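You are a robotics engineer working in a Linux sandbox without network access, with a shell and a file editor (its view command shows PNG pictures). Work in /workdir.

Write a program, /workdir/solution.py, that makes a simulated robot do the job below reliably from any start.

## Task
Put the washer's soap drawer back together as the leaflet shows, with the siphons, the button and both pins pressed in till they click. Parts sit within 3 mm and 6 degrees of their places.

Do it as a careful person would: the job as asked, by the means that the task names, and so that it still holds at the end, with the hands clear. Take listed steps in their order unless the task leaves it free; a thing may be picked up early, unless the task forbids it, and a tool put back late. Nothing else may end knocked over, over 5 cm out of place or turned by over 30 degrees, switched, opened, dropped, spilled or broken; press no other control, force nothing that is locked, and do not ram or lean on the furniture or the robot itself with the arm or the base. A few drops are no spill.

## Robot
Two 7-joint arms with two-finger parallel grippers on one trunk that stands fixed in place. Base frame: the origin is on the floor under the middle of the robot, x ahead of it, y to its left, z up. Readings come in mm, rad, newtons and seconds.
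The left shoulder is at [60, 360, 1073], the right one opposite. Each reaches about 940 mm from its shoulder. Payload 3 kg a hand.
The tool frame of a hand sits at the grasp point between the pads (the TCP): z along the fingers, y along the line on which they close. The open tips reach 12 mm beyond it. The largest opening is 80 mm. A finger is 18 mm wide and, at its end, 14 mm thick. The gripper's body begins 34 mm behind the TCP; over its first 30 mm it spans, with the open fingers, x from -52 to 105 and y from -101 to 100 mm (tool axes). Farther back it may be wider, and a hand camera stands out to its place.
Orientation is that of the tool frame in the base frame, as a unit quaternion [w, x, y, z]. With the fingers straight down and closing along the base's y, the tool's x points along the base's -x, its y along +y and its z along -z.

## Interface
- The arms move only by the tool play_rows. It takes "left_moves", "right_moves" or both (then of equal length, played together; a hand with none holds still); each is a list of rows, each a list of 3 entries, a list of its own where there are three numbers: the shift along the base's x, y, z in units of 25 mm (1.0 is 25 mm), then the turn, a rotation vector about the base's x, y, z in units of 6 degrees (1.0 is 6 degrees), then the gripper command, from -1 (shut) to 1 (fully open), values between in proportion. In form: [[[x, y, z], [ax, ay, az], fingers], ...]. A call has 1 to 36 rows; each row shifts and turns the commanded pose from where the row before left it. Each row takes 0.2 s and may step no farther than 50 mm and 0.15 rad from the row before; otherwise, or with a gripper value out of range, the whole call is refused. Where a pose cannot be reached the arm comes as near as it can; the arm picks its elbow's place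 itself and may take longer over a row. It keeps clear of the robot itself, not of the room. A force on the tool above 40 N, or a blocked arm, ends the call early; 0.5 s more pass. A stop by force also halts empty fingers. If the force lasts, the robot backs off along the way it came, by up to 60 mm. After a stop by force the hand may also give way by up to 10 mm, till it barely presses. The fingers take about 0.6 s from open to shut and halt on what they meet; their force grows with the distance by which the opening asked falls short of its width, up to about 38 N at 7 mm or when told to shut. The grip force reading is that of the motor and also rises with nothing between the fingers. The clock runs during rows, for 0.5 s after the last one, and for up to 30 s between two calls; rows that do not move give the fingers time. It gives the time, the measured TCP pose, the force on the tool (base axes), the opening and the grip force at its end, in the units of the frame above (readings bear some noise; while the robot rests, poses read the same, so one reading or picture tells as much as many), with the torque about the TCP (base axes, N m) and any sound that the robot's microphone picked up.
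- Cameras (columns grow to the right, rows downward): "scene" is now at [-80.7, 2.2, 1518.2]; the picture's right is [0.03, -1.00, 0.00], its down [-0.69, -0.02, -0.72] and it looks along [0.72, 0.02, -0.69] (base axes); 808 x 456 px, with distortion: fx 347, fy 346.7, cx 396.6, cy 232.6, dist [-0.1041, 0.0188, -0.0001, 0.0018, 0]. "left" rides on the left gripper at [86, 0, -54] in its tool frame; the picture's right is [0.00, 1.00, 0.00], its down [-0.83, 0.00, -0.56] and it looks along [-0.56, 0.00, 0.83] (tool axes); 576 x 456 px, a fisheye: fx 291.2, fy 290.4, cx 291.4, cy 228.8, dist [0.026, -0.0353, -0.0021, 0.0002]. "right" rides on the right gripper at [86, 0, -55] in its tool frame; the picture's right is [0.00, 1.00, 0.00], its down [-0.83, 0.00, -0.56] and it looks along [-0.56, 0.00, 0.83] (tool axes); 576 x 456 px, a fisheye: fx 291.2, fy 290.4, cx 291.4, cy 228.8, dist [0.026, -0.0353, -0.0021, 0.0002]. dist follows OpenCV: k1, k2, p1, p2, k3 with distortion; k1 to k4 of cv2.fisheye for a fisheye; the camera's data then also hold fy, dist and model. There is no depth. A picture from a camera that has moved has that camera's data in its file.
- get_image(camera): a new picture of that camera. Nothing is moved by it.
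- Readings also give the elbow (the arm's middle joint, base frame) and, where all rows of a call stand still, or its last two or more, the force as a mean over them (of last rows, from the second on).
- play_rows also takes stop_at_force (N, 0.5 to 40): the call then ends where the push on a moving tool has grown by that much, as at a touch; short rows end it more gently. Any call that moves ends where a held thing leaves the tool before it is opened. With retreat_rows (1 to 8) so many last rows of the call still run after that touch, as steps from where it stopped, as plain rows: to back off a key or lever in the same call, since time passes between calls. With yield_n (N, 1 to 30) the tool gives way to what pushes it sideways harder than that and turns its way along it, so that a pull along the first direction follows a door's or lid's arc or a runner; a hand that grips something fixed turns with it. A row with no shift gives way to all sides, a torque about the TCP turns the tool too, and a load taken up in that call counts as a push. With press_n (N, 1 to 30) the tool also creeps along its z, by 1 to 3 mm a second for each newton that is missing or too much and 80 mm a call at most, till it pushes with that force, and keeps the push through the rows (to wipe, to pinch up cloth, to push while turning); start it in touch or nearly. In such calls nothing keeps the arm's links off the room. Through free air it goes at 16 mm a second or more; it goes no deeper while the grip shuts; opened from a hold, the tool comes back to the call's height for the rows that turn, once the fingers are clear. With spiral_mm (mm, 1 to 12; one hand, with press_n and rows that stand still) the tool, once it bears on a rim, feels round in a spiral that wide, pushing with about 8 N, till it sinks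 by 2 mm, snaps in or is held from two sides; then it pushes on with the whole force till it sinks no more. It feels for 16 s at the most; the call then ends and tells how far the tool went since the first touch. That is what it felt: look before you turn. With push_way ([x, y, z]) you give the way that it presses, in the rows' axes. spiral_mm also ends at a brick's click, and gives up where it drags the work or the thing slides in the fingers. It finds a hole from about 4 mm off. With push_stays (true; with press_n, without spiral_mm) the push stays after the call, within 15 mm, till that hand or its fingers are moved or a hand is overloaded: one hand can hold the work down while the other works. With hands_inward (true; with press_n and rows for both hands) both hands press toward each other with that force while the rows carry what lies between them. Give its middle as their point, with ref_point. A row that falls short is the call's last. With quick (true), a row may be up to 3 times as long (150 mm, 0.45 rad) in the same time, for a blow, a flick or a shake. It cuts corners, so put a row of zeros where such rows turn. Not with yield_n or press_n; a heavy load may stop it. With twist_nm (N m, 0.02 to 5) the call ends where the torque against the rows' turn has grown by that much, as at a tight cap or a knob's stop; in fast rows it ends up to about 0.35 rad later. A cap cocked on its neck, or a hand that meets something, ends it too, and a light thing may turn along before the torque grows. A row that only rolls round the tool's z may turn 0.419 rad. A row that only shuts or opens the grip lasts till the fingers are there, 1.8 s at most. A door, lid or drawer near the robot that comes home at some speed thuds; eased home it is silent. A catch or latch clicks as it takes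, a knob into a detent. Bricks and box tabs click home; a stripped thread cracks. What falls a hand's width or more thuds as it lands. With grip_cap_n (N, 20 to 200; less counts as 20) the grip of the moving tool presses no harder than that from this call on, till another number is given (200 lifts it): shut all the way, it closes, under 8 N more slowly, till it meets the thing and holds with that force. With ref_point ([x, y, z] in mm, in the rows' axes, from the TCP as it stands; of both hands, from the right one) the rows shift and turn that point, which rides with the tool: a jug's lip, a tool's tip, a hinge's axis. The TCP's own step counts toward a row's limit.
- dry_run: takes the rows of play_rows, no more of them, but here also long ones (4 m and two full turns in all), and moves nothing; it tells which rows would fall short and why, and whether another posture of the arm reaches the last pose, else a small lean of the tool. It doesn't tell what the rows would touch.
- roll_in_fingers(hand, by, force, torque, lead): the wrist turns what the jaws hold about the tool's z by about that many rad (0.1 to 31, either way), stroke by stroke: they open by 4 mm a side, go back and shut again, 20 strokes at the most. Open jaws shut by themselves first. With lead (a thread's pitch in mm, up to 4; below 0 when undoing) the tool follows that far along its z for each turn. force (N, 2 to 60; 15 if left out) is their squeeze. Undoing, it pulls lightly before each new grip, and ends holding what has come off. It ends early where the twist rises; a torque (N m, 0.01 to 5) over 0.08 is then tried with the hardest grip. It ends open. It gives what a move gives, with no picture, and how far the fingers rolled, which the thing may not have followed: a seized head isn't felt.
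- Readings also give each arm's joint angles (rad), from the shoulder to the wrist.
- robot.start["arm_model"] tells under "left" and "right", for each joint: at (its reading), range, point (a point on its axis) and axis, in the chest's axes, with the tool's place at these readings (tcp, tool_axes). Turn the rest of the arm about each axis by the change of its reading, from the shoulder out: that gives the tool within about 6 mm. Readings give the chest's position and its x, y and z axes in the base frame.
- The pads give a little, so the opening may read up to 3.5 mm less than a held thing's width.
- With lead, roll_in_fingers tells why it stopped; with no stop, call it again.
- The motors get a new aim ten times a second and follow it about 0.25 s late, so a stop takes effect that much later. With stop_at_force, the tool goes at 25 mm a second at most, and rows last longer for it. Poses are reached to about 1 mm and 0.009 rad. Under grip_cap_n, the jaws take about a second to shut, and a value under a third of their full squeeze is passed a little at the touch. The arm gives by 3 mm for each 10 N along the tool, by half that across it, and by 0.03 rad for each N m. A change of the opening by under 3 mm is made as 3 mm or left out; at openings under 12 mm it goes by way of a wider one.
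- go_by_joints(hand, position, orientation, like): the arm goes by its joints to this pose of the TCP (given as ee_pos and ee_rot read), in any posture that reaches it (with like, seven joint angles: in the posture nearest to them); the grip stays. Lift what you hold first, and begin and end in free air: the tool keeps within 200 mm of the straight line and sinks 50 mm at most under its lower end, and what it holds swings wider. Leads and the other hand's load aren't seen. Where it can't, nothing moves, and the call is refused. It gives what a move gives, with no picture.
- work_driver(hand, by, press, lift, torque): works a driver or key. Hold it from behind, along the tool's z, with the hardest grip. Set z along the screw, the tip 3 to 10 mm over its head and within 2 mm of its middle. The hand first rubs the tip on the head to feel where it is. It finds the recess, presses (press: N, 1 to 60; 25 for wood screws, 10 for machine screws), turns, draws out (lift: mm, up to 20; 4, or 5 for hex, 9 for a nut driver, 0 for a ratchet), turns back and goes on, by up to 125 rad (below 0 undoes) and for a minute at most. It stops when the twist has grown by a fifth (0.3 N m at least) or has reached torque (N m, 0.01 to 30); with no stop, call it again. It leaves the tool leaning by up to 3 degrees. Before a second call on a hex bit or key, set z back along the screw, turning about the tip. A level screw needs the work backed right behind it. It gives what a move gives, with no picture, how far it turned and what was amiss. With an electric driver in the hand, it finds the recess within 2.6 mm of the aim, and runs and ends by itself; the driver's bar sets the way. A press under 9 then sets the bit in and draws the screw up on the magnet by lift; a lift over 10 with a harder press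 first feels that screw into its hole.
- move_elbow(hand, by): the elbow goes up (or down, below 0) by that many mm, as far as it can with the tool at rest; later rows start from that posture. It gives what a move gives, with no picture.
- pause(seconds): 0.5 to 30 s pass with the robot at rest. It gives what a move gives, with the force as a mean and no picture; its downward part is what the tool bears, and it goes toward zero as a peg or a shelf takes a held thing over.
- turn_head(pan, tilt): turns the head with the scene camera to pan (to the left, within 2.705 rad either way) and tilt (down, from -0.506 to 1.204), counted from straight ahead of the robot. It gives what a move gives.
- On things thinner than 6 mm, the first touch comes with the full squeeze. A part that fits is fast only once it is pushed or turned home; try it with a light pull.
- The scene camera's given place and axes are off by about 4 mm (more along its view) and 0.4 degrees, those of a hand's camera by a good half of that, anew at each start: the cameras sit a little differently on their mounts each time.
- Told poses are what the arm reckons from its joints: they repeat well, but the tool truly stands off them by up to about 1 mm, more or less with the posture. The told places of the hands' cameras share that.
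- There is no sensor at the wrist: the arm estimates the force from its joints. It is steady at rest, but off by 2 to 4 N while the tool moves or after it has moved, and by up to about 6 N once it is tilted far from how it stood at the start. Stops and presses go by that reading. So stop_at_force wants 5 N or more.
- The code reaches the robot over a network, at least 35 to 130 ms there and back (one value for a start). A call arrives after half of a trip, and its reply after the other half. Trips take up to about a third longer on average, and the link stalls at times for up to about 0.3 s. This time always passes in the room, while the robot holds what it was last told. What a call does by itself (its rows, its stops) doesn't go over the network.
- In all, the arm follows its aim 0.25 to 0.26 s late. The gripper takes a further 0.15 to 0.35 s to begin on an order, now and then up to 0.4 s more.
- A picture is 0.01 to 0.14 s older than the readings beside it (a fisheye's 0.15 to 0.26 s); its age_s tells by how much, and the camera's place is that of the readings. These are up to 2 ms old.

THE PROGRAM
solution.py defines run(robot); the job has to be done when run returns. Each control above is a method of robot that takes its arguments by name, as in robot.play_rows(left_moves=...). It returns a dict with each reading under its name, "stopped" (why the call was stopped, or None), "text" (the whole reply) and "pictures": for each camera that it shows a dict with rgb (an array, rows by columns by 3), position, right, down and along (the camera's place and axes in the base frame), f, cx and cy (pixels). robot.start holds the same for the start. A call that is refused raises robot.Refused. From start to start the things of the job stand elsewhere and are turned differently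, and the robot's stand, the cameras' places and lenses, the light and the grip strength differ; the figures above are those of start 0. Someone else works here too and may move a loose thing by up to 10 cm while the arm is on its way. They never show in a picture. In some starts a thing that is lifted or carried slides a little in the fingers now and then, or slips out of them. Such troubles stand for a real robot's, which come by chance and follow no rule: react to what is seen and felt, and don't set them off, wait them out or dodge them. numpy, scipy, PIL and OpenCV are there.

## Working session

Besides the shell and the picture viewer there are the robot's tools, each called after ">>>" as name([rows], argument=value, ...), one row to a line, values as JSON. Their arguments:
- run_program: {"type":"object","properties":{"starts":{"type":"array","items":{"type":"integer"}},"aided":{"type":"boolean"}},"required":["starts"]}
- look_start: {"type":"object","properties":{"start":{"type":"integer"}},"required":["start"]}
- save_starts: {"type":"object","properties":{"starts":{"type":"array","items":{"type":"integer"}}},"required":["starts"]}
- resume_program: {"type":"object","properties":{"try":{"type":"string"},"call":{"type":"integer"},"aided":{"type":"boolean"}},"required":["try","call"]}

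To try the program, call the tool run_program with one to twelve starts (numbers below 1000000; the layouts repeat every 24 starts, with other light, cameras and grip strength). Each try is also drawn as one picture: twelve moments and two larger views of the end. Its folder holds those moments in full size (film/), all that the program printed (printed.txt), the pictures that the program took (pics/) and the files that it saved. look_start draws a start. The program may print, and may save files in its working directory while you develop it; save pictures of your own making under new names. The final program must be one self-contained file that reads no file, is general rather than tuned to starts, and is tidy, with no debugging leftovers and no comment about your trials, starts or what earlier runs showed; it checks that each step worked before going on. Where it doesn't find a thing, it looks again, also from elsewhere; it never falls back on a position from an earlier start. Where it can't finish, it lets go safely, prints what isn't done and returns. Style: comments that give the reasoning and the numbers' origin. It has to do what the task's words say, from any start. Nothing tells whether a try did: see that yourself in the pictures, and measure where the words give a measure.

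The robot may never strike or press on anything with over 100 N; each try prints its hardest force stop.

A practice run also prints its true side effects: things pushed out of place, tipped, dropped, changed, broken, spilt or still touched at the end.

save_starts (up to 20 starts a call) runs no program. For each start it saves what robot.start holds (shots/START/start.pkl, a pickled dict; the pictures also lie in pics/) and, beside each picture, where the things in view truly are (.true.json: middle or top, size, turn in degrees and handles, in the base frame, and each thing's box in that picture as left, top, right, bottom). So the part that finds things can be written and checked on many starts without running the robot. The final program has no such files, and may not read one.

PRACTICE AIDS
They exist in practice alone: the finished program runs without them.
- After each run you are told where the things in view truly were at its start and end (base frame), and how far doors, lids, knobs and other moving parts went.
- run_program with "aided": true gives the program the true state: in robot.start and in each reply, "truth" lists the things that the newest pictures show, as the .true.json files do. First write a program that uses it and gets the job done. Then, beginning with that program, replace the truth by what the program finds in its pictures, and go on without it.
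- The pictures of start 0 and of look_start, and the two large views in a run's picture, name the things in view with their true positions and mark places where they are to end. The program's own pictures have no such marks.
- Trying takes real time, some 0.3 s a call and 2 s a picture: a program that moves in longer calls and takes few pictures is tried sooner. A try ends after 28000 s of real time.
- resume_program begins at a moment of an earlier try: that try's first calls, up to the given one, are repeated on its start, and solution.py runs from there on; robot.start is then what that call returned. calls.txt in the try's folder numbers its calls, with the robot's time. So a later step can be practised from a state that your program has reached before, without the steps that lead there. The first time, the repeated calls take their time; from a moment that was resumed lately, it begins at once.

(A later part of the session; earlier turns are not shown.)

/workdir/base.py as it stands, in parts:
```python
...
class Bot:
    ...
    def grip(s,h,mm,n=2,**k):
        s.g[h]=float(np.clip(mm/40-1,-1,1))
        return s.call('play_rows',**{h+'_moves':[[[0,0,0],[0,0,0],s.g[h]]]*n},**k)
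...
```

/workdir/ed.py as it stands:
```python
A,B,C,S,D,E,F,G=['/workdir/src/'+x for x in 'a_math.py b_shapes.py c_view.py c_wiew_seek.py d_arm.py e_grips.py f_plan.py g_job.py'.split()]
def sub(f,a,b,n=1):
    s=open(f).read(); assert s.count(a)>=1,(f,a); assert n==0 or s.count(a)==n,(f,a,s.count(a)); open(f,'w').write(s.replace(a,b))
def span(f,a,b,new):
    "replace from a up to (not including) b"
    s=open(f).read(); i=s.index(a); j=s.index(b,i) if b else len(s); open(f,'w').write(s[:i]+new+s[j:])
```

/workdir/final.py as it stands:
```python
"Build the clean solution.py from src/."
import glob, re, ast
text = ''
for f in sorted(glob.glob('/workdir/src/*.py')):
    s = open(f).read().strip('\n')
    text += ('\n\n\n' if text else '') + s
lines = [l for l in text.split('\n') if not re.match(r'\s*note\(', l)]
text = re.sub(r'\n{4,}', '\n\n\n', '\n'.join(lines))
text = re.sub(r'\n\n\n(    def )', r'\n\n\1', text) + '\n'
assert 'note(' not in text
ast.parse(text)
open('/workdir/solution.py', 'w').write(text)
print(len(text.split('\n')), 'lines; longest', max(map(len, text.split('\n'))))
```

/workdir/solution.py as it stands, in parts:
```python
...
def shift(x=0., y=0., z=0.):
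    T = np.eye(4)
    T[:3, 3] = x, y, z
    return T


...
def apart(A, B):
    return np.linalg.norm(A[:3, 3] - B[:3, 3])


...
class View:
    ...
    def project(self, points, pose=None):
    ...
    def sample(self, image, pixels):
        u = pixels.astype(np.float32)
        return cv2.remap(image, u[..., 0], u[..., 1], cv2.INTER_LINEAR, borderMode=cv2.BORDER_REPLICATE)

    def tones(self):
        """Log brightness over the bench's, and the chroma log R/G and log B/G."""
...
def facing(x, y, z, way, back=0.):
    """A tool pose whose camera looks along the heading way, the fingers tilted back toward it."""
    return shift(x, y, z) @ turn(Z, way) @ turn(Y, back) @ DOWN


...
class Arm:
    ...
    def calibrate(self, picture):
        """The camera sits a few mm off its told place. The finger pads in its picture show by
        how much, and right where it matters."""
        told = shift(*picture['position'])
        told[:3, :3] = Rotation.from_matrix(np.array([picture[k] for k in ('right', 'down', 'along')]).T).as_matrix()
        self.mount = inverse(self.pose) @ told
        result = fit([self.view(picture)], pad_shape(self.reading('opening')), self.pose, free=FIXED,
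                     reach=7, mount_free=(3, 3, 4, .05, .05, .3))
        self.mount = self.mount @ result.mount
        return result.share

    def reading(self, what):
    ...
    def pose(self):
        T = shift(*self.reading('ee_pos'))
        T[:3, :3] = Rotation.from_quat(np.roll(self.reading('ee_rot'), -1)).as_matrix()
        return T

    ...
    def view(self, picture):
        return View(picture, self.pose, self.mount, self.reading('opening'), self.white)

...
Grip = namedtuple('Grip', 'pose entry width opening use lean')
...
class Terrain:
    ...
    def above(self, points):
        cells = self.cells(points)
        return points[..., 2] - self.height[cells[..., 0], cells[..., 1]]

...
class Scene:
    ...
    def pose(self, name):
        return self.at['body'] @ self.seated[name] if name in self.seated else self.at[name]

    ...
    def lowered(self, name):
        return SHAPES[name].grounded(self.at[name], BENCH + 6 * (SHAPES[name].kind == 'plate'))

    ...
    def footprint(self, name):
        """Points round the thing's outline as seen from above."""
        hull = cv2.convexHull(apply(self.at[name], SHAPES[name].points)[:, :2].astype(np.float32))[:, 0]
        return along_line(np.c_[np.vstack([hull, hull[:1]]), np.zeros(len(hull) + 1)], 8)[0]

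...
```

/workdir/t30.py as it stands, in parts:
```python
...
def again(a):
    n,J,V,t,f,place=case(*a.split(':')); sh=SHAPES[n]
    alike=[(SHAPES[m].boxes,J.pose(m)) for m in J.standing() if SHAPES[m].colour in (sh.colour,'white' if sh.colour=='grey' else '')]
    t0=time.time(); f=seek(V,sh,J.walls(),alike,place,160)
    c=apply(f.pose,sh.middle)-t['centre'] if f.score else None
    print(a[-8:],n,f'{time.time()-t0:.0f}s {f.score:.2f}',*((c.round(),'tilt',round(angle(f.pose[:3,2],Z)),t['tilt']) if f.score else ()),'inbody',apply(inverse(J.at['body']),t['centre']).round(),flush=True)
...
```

```bash
cd /workdir && sed -n 420,775p solution.py
```

```text
    lines = [pixels[:, None] + s[:, None] * normals[:, None] + t * across[:, None] for t in (-1, 0, 1)]
    profile = lambda image: sum(view.sample(image, u) for u in lines) / 3
    at = lambda a, k: a[:, 6 + k:len(s) - 6 + k]
    rgb, linear, like = profile(view.rgb), profile(view.linear), profile(view.colour(colour))
    if colour == 'grey':   # in the light thrown back by wood it has the bench's hue, but is far darker
        like = np.maximum(like, ramp(profile(view.colour('dark')), .4, .55))
    step = np.linalg.norm(at(rgb, 1) - at(rgb, -1), axis=-1)
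    slope = [np.linalg.norm(at(linear, k + 1) - at(linear, k - 1), axis=-1) for k in (-1, 0, 1)]
    contrast = np.maximum(at(like, -3), at(like, -5)) - (at(like, 3) + at(like, 5)) / 2
    if colour in ('white', 'black', 'dark'):   # these also stand out by brightness alone
        shade = profile(view.colour('bright' if colour == 'white' else 'dark'))
        contrast = np.maximum(contrast, 8 * (at(shade, -2) - at(shade, 2)) * ramp(at(like, -3), .1, .4))
    if plain:
        contrast = np.maximum(contrast, .4 * ramp(at(like, -4), .2, .6) * ramp(step, 5, 15))
    clear = (slope[1] >= slope[0]) * (slope[1] > slope[2]) * ramp(contrast, .1, .5) * ramp(step, 2, 9)
    best = np.argmax(clear * np.minimum(step, 40) ** .5 * np.exp(-(s[6:-6] / reach) ** 2), 1)
    lo, mid, hi, clear = (g[np.arange(len(best)), best] for g in (*slope, clear))
    return s[6:-6][best] + np.clip(.25 * (hi - lo) / np.maximum(2 * mid - lo - hi, 1e-9), -.25, .25), clear


# share: the part of the visible edge found where it should be; rough: the same within about a mm;
# count: the edge points visible; mount: the correction to the camera's pose.
Fit = namedtuple('Fit', 'pose share rough count mount')
FIXED = (0,) * 6
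ON_BENCH = (30, 30, .7, 0, 0, 30)


def fit(views, shape, T, others=(), free=ON_BENCH, frame=None, reach=6., mount_free=FIXED, plain=False, riders=()):
    """Move a shape till its edges lie on those in the views. free is how far each of the six
    ways of nudge may be off (0 holds it), in the frame given, by default the base's axes at
    the shape's middle. mount_free does the same for the camera. reach is how far off the
    edges may be at first. riders (shape, pose in the shape's frame) move along and lend their
    edges; these count less toward the end, since a rider has a mm of play."""
    frame = shift(*apply(T, shape.middle)) if frame is None else frame
    local, members = inverse(frame) @ T, [(shape, np.eye(4)), *riders]
    prior = np.r_[free, mount_free, .2].astype(float)   # last: blur may grow a shape by 0.2 px
    used = np.flatnonzero(prior)
    x, shares = np.zeros(13), []
    place = lambda v: frame @ nudge(v[:6]) @ local
    for mm in [reach * .6 ** k for k in range(8) if reach * .6 ** k > 1.] + [1., .7, .5]:
        terms = []
        here, moved = place(x), {k: x + .05 * np.eye(13)[k] for k in used[:-1]}
        moved = {k: (place(v), nudge(v[6:12])) for k, v in moved.items()}
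        for view, (i, (member, on)) in itertools.product(views, enumerate(members)):
            hiders = [*others, *((s.boxes, here @ p) for s, p in members[:i] + members[i + 1:])]
            view.pose, rest = view.pose @ nudge(x[6:12]), view.pose
            points, pixels, normals, scale = visible_edges(view, member, here @ on, hiders)
            view.pose = rest
            if len(points) < 4:
                continue
            px = np.clip(max(mm, 1.5 * bool(i)) * np.median(scale), 1.5, 25)
            miss, clear = find_edges(view, member.colour, pixels, normals, 1.3 * px, plain)
            J = np.ones((len(points), 13))
            for k, (there, mount) in moved.items():
                J[:, k] = dot(view.project(apply(there @ on, points), rest @ mount) - pixels, normals) / .05
            terms.append((J[:, used], miss - x[12], clear, np.full(len(miss), .4 * px)))
        if not terms:
            return Fit(T, 0., 0., 0, np.eye(4))
        J, miss, clear, spread = (np.concatenate(a) for a in zip(*terms))
        move = np.zeros(len(used))
        for _ in range(4):   # Cauchy weights; neighbouring points err alike, hence the 0.3
            w = .3 * clear / (1 + ((miss - J @ move) / spread) ** 2) / spread ** 2
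            move = np.linalg.solve(J.T @ (J * w[:, None]) + np.diag(prior[used] ** -2),
                                   J.T @ (w * miss) - x[used] / prior[used] ** 2)
        x[used] += move
        shares.append(np.mean((clear > .2) & (np.abs(miss - J @ move) < 2 * spread)))
    return Fit(place(x), shares[-1], max(shares[-3:]), len(miss), nudge(x[6:12]))


def contrast(views, shape, T, others, shifts=np.zeros((1, 3)), margin=0.):
    """How much more of the shape's colour lies just inside its outline than outside (up to 1),
    for each small shift of T. A mostly hidden outline counts for less."""
    total, seen, most = np.zeros(len(shifts)), 0, 1
    for view in views:
        eye = (view.eye - T[:3, 3]) @ T[:3, :3]
        points, outward = (silhouette(shape, eye, shape.radius / 9) if shape.pieces else
                           rim_points(shape, shape.rims[0], eye, shape.radius / 15))
        blur = np.linalg.norm(eye - shape.middle) / 200   # 1.5 px
        ok = view.sees(apply(T, points + blur * outward), others)
        most = max(most, len(ok))
        if ok.any():
            inner, outer = (view.project(apply(T, (points + d * outward)[ok]))
                            for d in (-np.clip(margin, blur, 3), max(margin, 1.3 * blur)))
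            moves = view.project(apply(T, points[ok]) + shifts[:, None]) - view.project(apply(T, points[ok]))
            inner, outer = (view.sample(view.colour(shape.colour), pixels + moves) for pixels in (inner, outer))
            total += (inner - outer).sum(1)
            seen += ok.sum()
    return total / max(seen, .6 * most * len(views), 1)


Found = namedtuple('Found', 'score pose')


def printed(views, T):
    """From 0 to 1 for print on a sheet at T. The leaflet shows a step at a fifth of its points,
    the wall behind the bench, whose edge can pass for its foot, at a twentieth."""
    points = apply(T, list(itertools.product([0], range(-190, 191, 8), range(15, 200, 8))))
    steps = [False]
    for view in views:
        seen = points[view.sees(points)]
        if len(seen):
            here, beside = view.sample(view.tones()[0], view.project(np.array([seen, seen + 5 * (T[:3, 1] + T[:3, 2])])))
            steps += list(np.abs(here - beside) > .2)
    return ramp(np.mean(steps), .03, .15)


def rated(views, shape, result, others):
    """A fit's pose with a score from 0 to 1 for its edges and its colour together."""
    score = np.sqrt(result.share * max(0, contrast(views, shape, result.pose, others)[0]))
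    return Found(score * (printed(views, result.pose) if shape is SHAPES['leaflet'] else 1), result.pose)


def colour_peaks(views, shape, others, near, radius):
    """The places within radius of near where the views agree most on the shape's colour."""
    cell = np.clip(shape.radius / 8, 3, 8)
    axis = np.arange(-radius, radius + 1, cell)
    grid = np.stack(np.broadcast_arrays(near[0] + axis[:, None], near[1] + axis,
                                        BENCH + apply(shape.rests[0], shape.middle)[2]), -1)
    total, seen = np.zeros(grid.shape[:2]), np.zeros(grid.shape[:2])
    for view in views:
        free = np.ones(view.size[::-1], np.float32)
        for boxes, pose in [(hand_boxes(view.opening)[:8], view.tool), *others]:
            for box in boxes:
                c = apply(pose, corners(box + [-2, 2]))
                pixels = view.project((c[:, None] + c).reshape(-1, 3) / 2)   # the fisheye bends the edges
                if view.inside(pixels, -60).any():
                    cv2.fillConvexPoly(free, cv2.convexHull(pixels.astype(np.int32)), 0)
        pixels = view.project(grid)
        weight = view.inside(pixels) * view.sample(free, pixels)
        total += weight * view.sample(view.colour(shape.colour), pixels)
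        seen += weight
    spread = min(shape.radius / 3, 35) / cell
    level = total / (seen + .3)
    level = (cv2.GaussianBlur(level, (0, 0), spread)
             - .9 * (shape.kind == 'peg') * cv2.GaussianBlur(level, (0, 0), 3 * spread))   # a peg lies apart
    peaks = (level >= cv2.dilate(level, np.ones((int(3 * spread) | 1,) * 2))) & (level > max(.02, .2 * level.max()))
    if shape.kind != 'stand':   # what has to be picked up lies within the arms' 940 mm
        peaks &= np.hypot(grid[..., 0] - 60, np.abs(grid[..., 1]) - 360) < 930
    return grid[peaks][np.argsort(-level[peaks])[:6]]


def best_views(views, point, others, count=3):
    """The nearest few of the views that show this point or its surroundings."""
    around = point + circle(0, 0, 0, 25, 6)
    worth = [v.sees(around, others).mean() / np.linalg.norm(v.eye - point) ** 2 for v in views]
    return [views[i] for i in np.argsort(worth)[::-1][:count] if worth[i] > 0]


def search(views, shape, others, near, radius, riders=()):
    """Look for a shape that lies on the bench in its usual way."""
    margin = np.clip(shape.radius / 12, 2, 12)
    steps = np.arange(-8, 9) * margin * .8
    shifts = np.array(list(itertools.product(steps, steps, [0])))
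    yaws = np.arange(0, shape.repeat, np.clip(900 / shape.radius, 4, 15))

    def centred(best, T, close):
        scores = contrast(best, shape, T, close, shifts, margin)
        return scores.max(), shift(*shifts[scores.argmax()]) @ T

    guesses = []
    for place in colour_peaks(views, shape, others, near, radius):
        close = [o for o in others if np.linalg.norm(o[1][:3, 3] - place) < shape.radius + 330]
        best, kept = best_views(views, place, close), []
        for score, T in sorted((centred(best, shift(*place[:2], BENCH) @ turn(Z, yaw) @ rest, close)
                                for rest in shape.rests for yaw in yaws), key=lambda g: -g[0]):
            if len(kept) < 2 and all(25 < np.linalg.norm(offset(inverse(t) @ T)[3:]) < 155 for t in kept):
                kept.append(T)
                guesses.append((score, T, close))
    found = Found(0., None)
    for score, T, close in sorted(guesses, key=lambda g: -g[0])[:6]:
        if score <= .6 * found.score:
            break
        best = best_views(views, apply(T, shape.middle), close)
        for _ in range(1 + (shape.repeat == 360)):   # end for end, the outline may be much the same
            result = fit(best, shape, T, close, reach=1.5 * margin, riders=riders)
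            T = centred(best, result.pose, close)[1]
            if apart(T, result.pose) > margin:
                result = max(result, fit(best, shape, T, close, reach=margin, riders=riders), key=lambda f: f.share)
            found = max(found, rated(best, shape, result, close), key=lambda f: f.score)
            T = about(apply(result.pose, shape.middle), turn(Z, 180)) @ result.pose
    return found


# ------------------------------------------------- a part that lies anyhow

@functools.lru_cache(None)
def surface(shape, count):
    """Points spread evenly over a shape, their outward normals and the area that each stands for."""
    hulls = [ConvexHull(piece) for piece in shape.solid]
    triangles = np.vstack([hull.points[hull.simplices] for hull in hulls])
    total = np.cumsum(areas(triangles))
    i = np.searchsorted(total, (np.arange(count) + .5) * total[-1] / count)
    points = np.einsum('ij,ijk->ik', np.random.default_rng(0).dirichlet((1, 1, 1), count), triangles[i])
    normals = np.vstack([hull.equations[:, :3] for hull in hulls])[i]
    free = np.all([((points + .1 * normals) @ h.equations[:, :3].T + h.equations[:, 3]).max(1) > 0 for h in hulls], 0)
    return points[free], normals[free], total[-1] / count


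def areas(triangles):
    return np.linalg.norm(cross(triangles[:, 1] - triangles[:, 0], triangles[:, 2] - triangles[:, 0]), axis=1) / 2


def witness(view, colour, others, alike):
    """A function that tells what the view says of points: 1 if it shows the colour there, -1 if
    not, 0 if they are hidden or in front of one of the things alike, which have that colour too."""
    pixels = np.stack(np.meshgrid(*(np.arange(0, n, 2) for n in view.size)), -1)
    rays = view.rays(pixels.reshape(-1, 2))
    reach = lambda things, grow: np.min([np.full(len(rays), np.inf)] + [
        first_hit(view.eye, rays, T, boxes, grow) for boxes, T in things], 0).reshape(pixels.shape[:2])
    depth = reach([(hand_boxes(view.opening)[:8], view.tool), *others], 0)
    says = (2 * view.colour(colour)[::2, ::2] - 1) * view.inside(pixels) * (reach(alike, 2) >= depth)

    def ask(points):
        cells = np.clip(view.project(points) / 2 + .5, 0, np.subtract(says.shape[::-1], 1)).astype(int)
        at = cells[..., 1], cells[..., 0]
        return says[at] * (np.linalg.norm(points - view.eye, axis=-1) < depth[at])
    return ask


def likely_poses(views, shape, others, alike, near, radius):
    """Yields poses of any tilt in which the shape covers most of its colour and least of anything
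    else. Round each lump of space that shows the colour from all sides, random poses climb uphill."""
    rng, ground = np.random.default_rng(0), Terrain(others, 2)
    witnesses = [witness(view, shape.colour, others, alike) for view in views]
    points, normals, _ = surface(shape, 400)
    points = points - shape.middle

    def worth(turns, places):
        R = turns.as_matrix().transpose(0, 2, 1)
        p, n = points @ R + places[:, None], normals @ R
        total = -len(views) * ramp(ground.above(p), -2, -8)
        for view, ask in zip(views, witnesses):   # a point counts by its area in the picture
            back = (view.eye - p) / 250
            total = total + ask(p) * np.maximum(0, dot(n, back)) / dot(back, back) ** 1.5
        return total.sum(1)

    cell = np.arange(-radius, radius, 4)
    grid = np.stack(np.meshgrid(near[0] + cell, near[1] + cell, BENCH + np.arange(2, 110, 4)), -1)
    votes = np.array([ask(grid) for ask in witnesses])
    lumps = np.maximum(0, votes.sum(0) + 2 * np.minimum(0, votes.min(0)) - 1) * (ground.above(grid) > 0)
    blurred = lambda size: ndimage.gaussian_filter(lumps, size * min(shape.radius, 40) / 4)
    peaks = blurred(.3) - blurred(.9)
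    quarters = Rotation.concatenate([Rotation.identity(100), Rotation.create_group('O')])   # now and then another face up
    for _ in range(3):
        gaps = np.linalg.norm(grid - grid.reshape(-1, 3)[peaks.argmax()], axis=-1)
        weight = (lumps * (gaps < shape.radius)).ravel()
        if peaks.max() <= 0 or not weight.any():
            return
        turns = Rotation.random(1500, random_state=rng)
        places = rng.choice(grid.reshape(-1, 3), 1500, p=weight / weight.sum()) + rng.normal(0, shape.radius / 8, (1500, 3))
        scores = worth(turns, places)
        for size in np.geomspace(1, .08, 24):
            kept = np.repeat(np.argsort(-scores)[:int(15 + 85 * size)], 10)   # each stays, and tries nine steps
            steps = rng.normal(0, size, (len(kept), 6)) * (rng.random((len(kept), 6)) < .5)
            hops = rng.integers(0, len(quarters), len(kept))
            steps[::10], hops[::10] = 0, 0
            turns = turns[kept] * Rotation.from_rotvec(.4 * steps[:, 3:]) * quarters[hops]
            places = places[kept] + min(shape.radius / 4, 10) * steps[:, :3]
            scores = worth(turns, places)
            best = scores.reshape(-1, 10).argmax(1) + np.arange(0, len(kept), 10)
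            turns, places, scores = turns[best], places[best], scores[best]
        poses = []
        for i in np.argsort(-scores):
            T = nudge(np.r_[places[i], np.degrees(turns[i].as_rotvec())]) @ shift(*-shape.middle)
            if scores[i] > .8 * scores.max() and all(mismatch(shape, T, other) > 4 for other in poses):
                poses.append(T)
        yield poses[:4]
        peaks[gaps < 1.5 * shape.radius] = 0


def mismatch(shape, A, B):
    """How far the shape at A sticks out of itself at B; 0 for poses that look the same."""
    return np.linalg.norm(apply(A, shape.points)[:, None] - apply(B, shape.points), axis=-1).min(1).max()


def flat_on_bench(shape, T):
    """The pose with a face of the shape's hull on the bench if T lies within 5 degrees and 3 mm of it."""
    hull = ConvexHull(shape.points)
    normals = hull.equations[:, :3] @ T[:3, :3].T
    size = areas(hull.points[hull.simplices]) * (angle(normals, -Z) < 5)
    flat = about(apply(T, shape.middle), turn(swing(normals[size.argmax()], -Z), 1.)) @ T
    if size.max() > 5 and apart(flat, shape.grounded(flat, BENCH)) < 3:
        return shape.grounded(flat, BENCH)


def mouth(cup):
    """The inner edge of a cup's rim."""
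    return Shape('mouth', cup.colour, cup.walls, [], [window(-28, 28, -22, 22, 44)])


def mouth_shows(views, cup, T, others):
    """A cup's outline is the same either way up. Above 0 if its mouth shows at T."""
    total = 0
    for view in views:
        points, pixels, normals, _ = visible_edges(view, mouth(cup), T, others)
        if len(points):
            total += np.sum((find_edges(view, cup.colour, pixels, normals, 1.5, True)[1] > .1) - .35)
    return total


def sunk_at(views, shape, T, others):
    """The fit of a part that may sit in a bay or slot at T, or None. It goes by edges alone, for
    the part may stand against its own colour, and of a peg only the head shows. Over half of the
    outline is found if it is there, a quarter at most if not."""
    peg = shape.kind == 'peg'
    if peg:
        shape = copy.copy(shape)
        shape.pieces = shape.pieces[1:]
    result = fit(views, shape, T, others, (2, 3, 3 if peg else .5, .1, .5, 2), T, reach=3, plain=True)
    if result.count <= 15:   # the bay's walls may hide all of a cup's outline
        return sunk_at(views, mouth(shape), T, others) if shape.kind == 'cup' else None
    return result if result.rough > .4 else None


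def handle_shows(views, front, T, others):
    """The front's outline, too, is much the same either way round. Above 0 if its grey handle shows at T."""
    handle = Shape('handle', 'bright', [front.boxes[2].ravel()])
    return -contrast(views, handle, T, [*others, (front.boxes[:1], T)])[0]


def seek(views, shape, others, alike, near, radius):
    """Look for a part that may lie on anything, at any tilt."""
    def settled(T, reach=3):
        result = fit(views, shape, T, others, (5, 5, 5, 8, 8, 8), reach=reach)
        flat = flat_on_bench(shape, result.pose)
        if flat is not None:
            result = fit(views, shape, flat, others, reach=2)
        found = rated(views, shape, result, others)
        through_bench = apply(found.pose, np.vstack(shape.solid))[:, 2].min() < BENCH - 5
        return found._replace(score=found.score / (1 + through_bench))

    found = Found(0., None) if shape.kind == 'plate' else search(views, shape, others, near, radius)
    for poses in likely_poses(views, shape, others, alike, near, radius):
        found = max([found, *map(settled, poses)], key=lambda f: f.score)
        if found.score > .6:
            break
    if not found.score:
        return found
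    if shape.kind == 'cup':   # its three sizes are much alike, so try it on its other faces
        quarters = [turn(X, 90), turn(Y, 90), turn(Z, 90), turn(Y, 90) @ turn(X, 90), turn(Z, 90) @ turn(X, 90)]
        found = max([found, *(settled(found.pose @ about(shape.middle, R), 6) for R in quarters)], key=lambda f: f.score)
        ends = found.pose, found.pose @ about(shape.middle, turn(X, 180))
        return found._replace(pose=max(ends, key=lambda T: mouth_shows(views, shape, T, others)))
    if shape.kind == 'front':
        twins = [settled(found.pose @ about(shape.boxes[0].mean(1), turn(axis, 180))) for axis in (X, Y, Z)]
        return max([found, *twins], key=lambda f: f.score + 2 * handle_shows(views, shape, f.pose, others))
    if shape.kind == 'peg':   # of its equal poses, the one with x down, as in rests
        return found._replace(pose=found.pose @ turn(Z, heading(-found.pose[2])))
    return found


# ---------------------------------------------------------------------- arms

DOWN = np.diag([-1., 1, -1, 1])     # fingers down, the camera on the robot's side
```

```bash
cd /workdir && python -m pyflakes solution.py 2>&1 | head; awk 'length>120' solution.py | wc -l; awk 'length>125{print NR": "$0}' solution.py; grep -n -i -E "start[0-9 ]|trial|tried|earlier|run [0-9]|debug|log\(" solution.py; sed -n 1950,1976p solution.py
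```

```text
python3.13: No module named pyflakes
14
1125:                 levels = np.linspace(*box[2], int(np.ptp(box[2]) * np.hypot(*pose[:2, 2]) / 5) + 2)   # slices follow a leaning thing
1343:         for side, poses in ((giver.side, tools), (-giver.side, tools @ taken), (-giver.side, tools @ drawn_back(taken, 100))):
299:            log = np.log(self.rgb + 4)
332:    start = (eye - T[:3, 3]) @ T[:3, :3]
956:        log = np.log(np.vstack([v.sample(v.rgb, v.project(grid)[None])[0][v.sees(grid)] for v in views]) + 4)
1281:    def untried_first(self, name, ways):
1282:        """A grip counts as tried if one near it, closing on the same line, has failed. Twice is enough."""
1292:        for way in self.untried_first(name, self.ways(name)):
1301:        for arm, grip in self.untried_first(name, ways):
1377:        return [way for way in self.untried_first(name, [Way(arm, grip) for grip in GRIPS[name] for arm in self.arms])
1381:        """Moves to those of the poses that one grip can both start from and end at, in their order."""
1441:                trial, moves = copy.copy(self), []
1443:                    moves.append(trial.move_aside(name, apply(poses[i], skin([[(-125, 150), (-80, 80), (0, 1)]], 15))))
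1444:                    trial.at = {**trial.at, name: moves[-1].goal} if moves[-1] else trial.at
                    self.let_go(arm, 10)
                self.park(arm)

    def inspect(self):
        """A last look from all sides. Returns the fitted parts that do not show in their places,
        but for the cups, which the cover hides."""
        place = self.at['body'][:3, 3]
        views = self.look_round(self.arms[int(place[1] < 0)], place)
        return [n for n in self.seated
                if SHAPES[n].kind != 'cup' and not sunk_at(views, SHAPES[n], self.pose(n), self.walls(n))]


def run(robot):
    job, unseen = Job(robot), []
    try:
        job.find_all()
        for name in ['body', *SEATS]:
            job.install(name)
        unseen = job.inspect()
    except (Stuck, Trouble, robot.Refused) as trouble:
        print(f'Stopped: {trouble}.')
    job.clear_hands()
    undone = [name for name in SEATS if name not in job.seated or name in job.loose]
    print(f'Not fitted: {", ".join(undone)}.' if undone else 'All parts were fitted.')
    if unseen:
        print(f'Not seen in place at the end: {", ".join(unseen)}.')
```

```bash
cd /workdir && python - <<'EOF'
from ed import *
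s=open(A).read()
doc='''"""Puts the washer's soap drawer together in the leaflet's order.

The hand cameras find each part by its colour and fit its known shape to the edges. The body is
moved to where both hands can reach it. Each part is then picked up, passed to the other hand if
it has to be stood upright, lined up over its place by camera, felt down into it and, if it has
a catch, pressed till that clicks. A part that has been moved or has fallen is looked for again.
"""
'''
open(A,'w').write(doc+s.lstrip('\n'))
EOF
python final.py; awk 'length>120{print NR": "$0}' solution.py
python - <<'EOF'
import ast,re
t=open('/workdir/solution.py').read(); m=ast.parse(t)
names=set()
for n in ast.walk(m):
    if isinstance(n,(ast.FunctionDef,ast.ClassDef)): names.add(n.name)
    if isinstance(n,ast.Name) and isinstance(n.ctx,ast.Store): names.add(n.id)
    if isinstance(n,ast.Attribute) and isinstance(n.ctx,ast.Store): names.add(n.attr)
for n in sorted(names):
    if len(re.findall(r'\b'+n+r'\b',t))<2: print('once',n)
for f in ast.walk(m):
    if isinstance(f,ast.FunctionDef):
        st={n.id for n in ast.walk(f) if isinstance(n,ast.Name) and isinstance(n.ctx,ast.Store)}|{a.arg for a in f.args.args}
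        ld={n.id for n in ast.walk(f) if isinstance(n,ast.Name) and isinstance(n.ctx,ast.Load)}
        if st-ld-{'_','self'}: print(f.name,st-ld)
EOF
```

```text
1983 lines; longest 133
528:             here, beside = view.sample(view.tones()[0], view.project(np.array([seen, seen + 5 * (T[:3, 1] + T[:3, 2])])))
669:     quarters = Rotation.concatenate([Rotation.identity(100), Rotation.create_group('O')])   # now and then another face up
676:         places = rng.choice(grid.reshape(-1, 3), 1500, p=weight / weight.sum()) + rng.normal(0, shape.radius / 8, (1500, 3))
767:         found = max([found, *(settled(found.pose @ about(shape.middle, R), 6) for R in quarters)], key=lambda f: f.score)
1067:                     found.append((cost - clear / 2, Grip(pose, pose, hi - lo, min(80, hi - lo + 2 * clear), 'pinch', lean)))
1132:                 levels = np.linspace(*box[2], int(np.ptp(box[2]) * np.hypot(*pose[:2, 2]) / 5) + 2)   # slices follow a leaning thing
1153:             gaps.append(self.above(points.astype(np.float32) @ T[:, :3, :3].transpose(0, 2, 1) + T[:, None, :3, 3]).min(1))
1206:         return [n for n in [*self.at, *self.seated] if n not in but and not (carried and (n == 'body' or n in self.seated))]
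1234:         return name in SEATS and (angle(T[2, :3], SHAPES[name].rests[0][2, :3]) > 5 or apart(T, self.lowered(name)) > 2.5)
1309:             if can_hold(arm, np.array([drawn_back(T @ grip.entry, mm) for mm in (0, 15, 30)]), grip.opening, terrain).all():
1350:         for side, poses in ((giver.side, tools), (-giver.side, tools @ taken), (-giver.side, tools @ drawn_back(taken, 100))):
1465:                    and distance_to(np.zeros((2, 2)), np.array([shift(*p) for p in places]), self.footprint(n)).min() < 200]
1515:                 if all(terrain.gap(arm.way(A, B, step=15, twist=5), points).min() > 12 for A, B in zip(stops, stops[1:])):
1847:         choices = [(arm, self.seated[name] @ facing(0, 0, top + 12, way)) for way in (0, 180, 90, 270) for arm in self.arms]
once run
```

```bash
cd /workdir && cp solution.py tmp/before.py && python - <<'EOF'
from ed import *
sub(C,"view.sample(view.tones()[0], view.project(np.array([seen, seen + 5 * (T[:3, 1] + T[:3, 2])])))",
 "view.sample(view.tones()[0],\n                                       view.project(np.array([seen, seen + 5 * (T[:3, 1] + T[:3, 2])])))")
sub(S,"    quarters = Rotation.concatenate([Rotation.identity(100), Rotation.create_group('O')])   # now and then another face up",
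 "    # Most steps keep the same face up; now and then one tries another.\n    quarters = Rotation.concatenate([Rotation.identity(100), Rotation.create_group('O')])")
sub(S,"        places = rng.choice(grid.reshape(-1, 3), 1500, p=weight / weight.sum()) + rng.normal(0, shape.radius / 8, (1500, 3))",
 "        places = (rng.choice(grid.reshape(-1, 3), 1500, p=weight / weight.sum())\n                  + rng.normal(0, shape.radius / 8, (1500, 3)))")
sub(S,"for R in quarters)], key=lambda f: f.score)","for R in quarters)],\n                    key=lambda f: f.score)")
sub(E,"found.append((cost - clear / 2, Grip(pose","found.append((cost - clear / 2,\n                                  Grip(pose")
sub(E,"""            for box in boxes:
                levels = np.linspace(*box[2], int(np.ptp(box[2]) * np.hypot(*pose[:2, 2]) / 5) + 2)   # slices follow a leaning thing""",
"""            for box in boxes:   # in slices, which follow a leaning thing
                levels = np.linspace(*box[2], int(np.ptp(box[2]) * np.hypot(*pose[:2, 2]) / 5) + 2)""")
sub(E,"gaps.append(self.above(points.astype(np.float32) @ T[:, :3, :3].transpose(0, 2, 1) + T[:, None, :3, 3]).min(1))",
 "gaps.append(self.above(points.astype(np.float32) @ T[:, :3, :3].transpose(0, 2, 1)\n                                   + T[:, None, :3, 3]).min(1))")
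sub(F,"for n in [*self.at, *self.seated] if n not in but and not","for n in [*self.at, *self.seated]\n                if n not in but and not")
sub(F,"[2, :3]) > 5 or apart(T, self.lowered(name)) > 2.5)","[2, :3]) > 5\n                                  or apart(T, self.lowered(name)) > 2.5)")
sub(F,"for mm in (0, 15, 30)]), grip.opening, terrain).all():","for mm in (0, 15, 30)]),\n                        grip.opening, terrain).all():")
sub(F,"(-giver.side, tools @ taken), (-giver.side,","(-giver.side, tools @ taken),\n                            (-giver.side,")
sub(F,"np.array([shift(*p) for p in places]), self.footprint(n)).min() < 200]","np.array([shift(*p) for p in places]),\n                                   self.footprint(n)).min() < 200]")
sub(G,"points).min() > 12 for A, B in zip(stops, stops[1:])):","points).min() > 12\n                       for A, B in zip(stops, stops[1:])):")
sub(G,"facing(0, 0, top + 12, way)) for way in (0, 180, 90, 270)","facing(0, 0, top + 12, way))\n                   for way in (0, 180, 90, 270)")
EOF
python final.py; python - <<'EOF'
import ast
a,b=[ast.dump(ast.parse(open(f).read())) for f in ('/workdir/tmp/before.py','/workdir/solution.py')]
print(a==b)
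from ed import *
sub(D,"""        self.mount = self.mount @ result.mount
        return result.share
""","""        self.mount = self.mount @ result.mount
""")
EOF
python final.py; rm -rf tmp/src_034; cp -r src tmp/src_034; cp solution.py tmp/sol_034.py
```

```text
1996 lines; longest 120
True
1995 lines; longest 120
```

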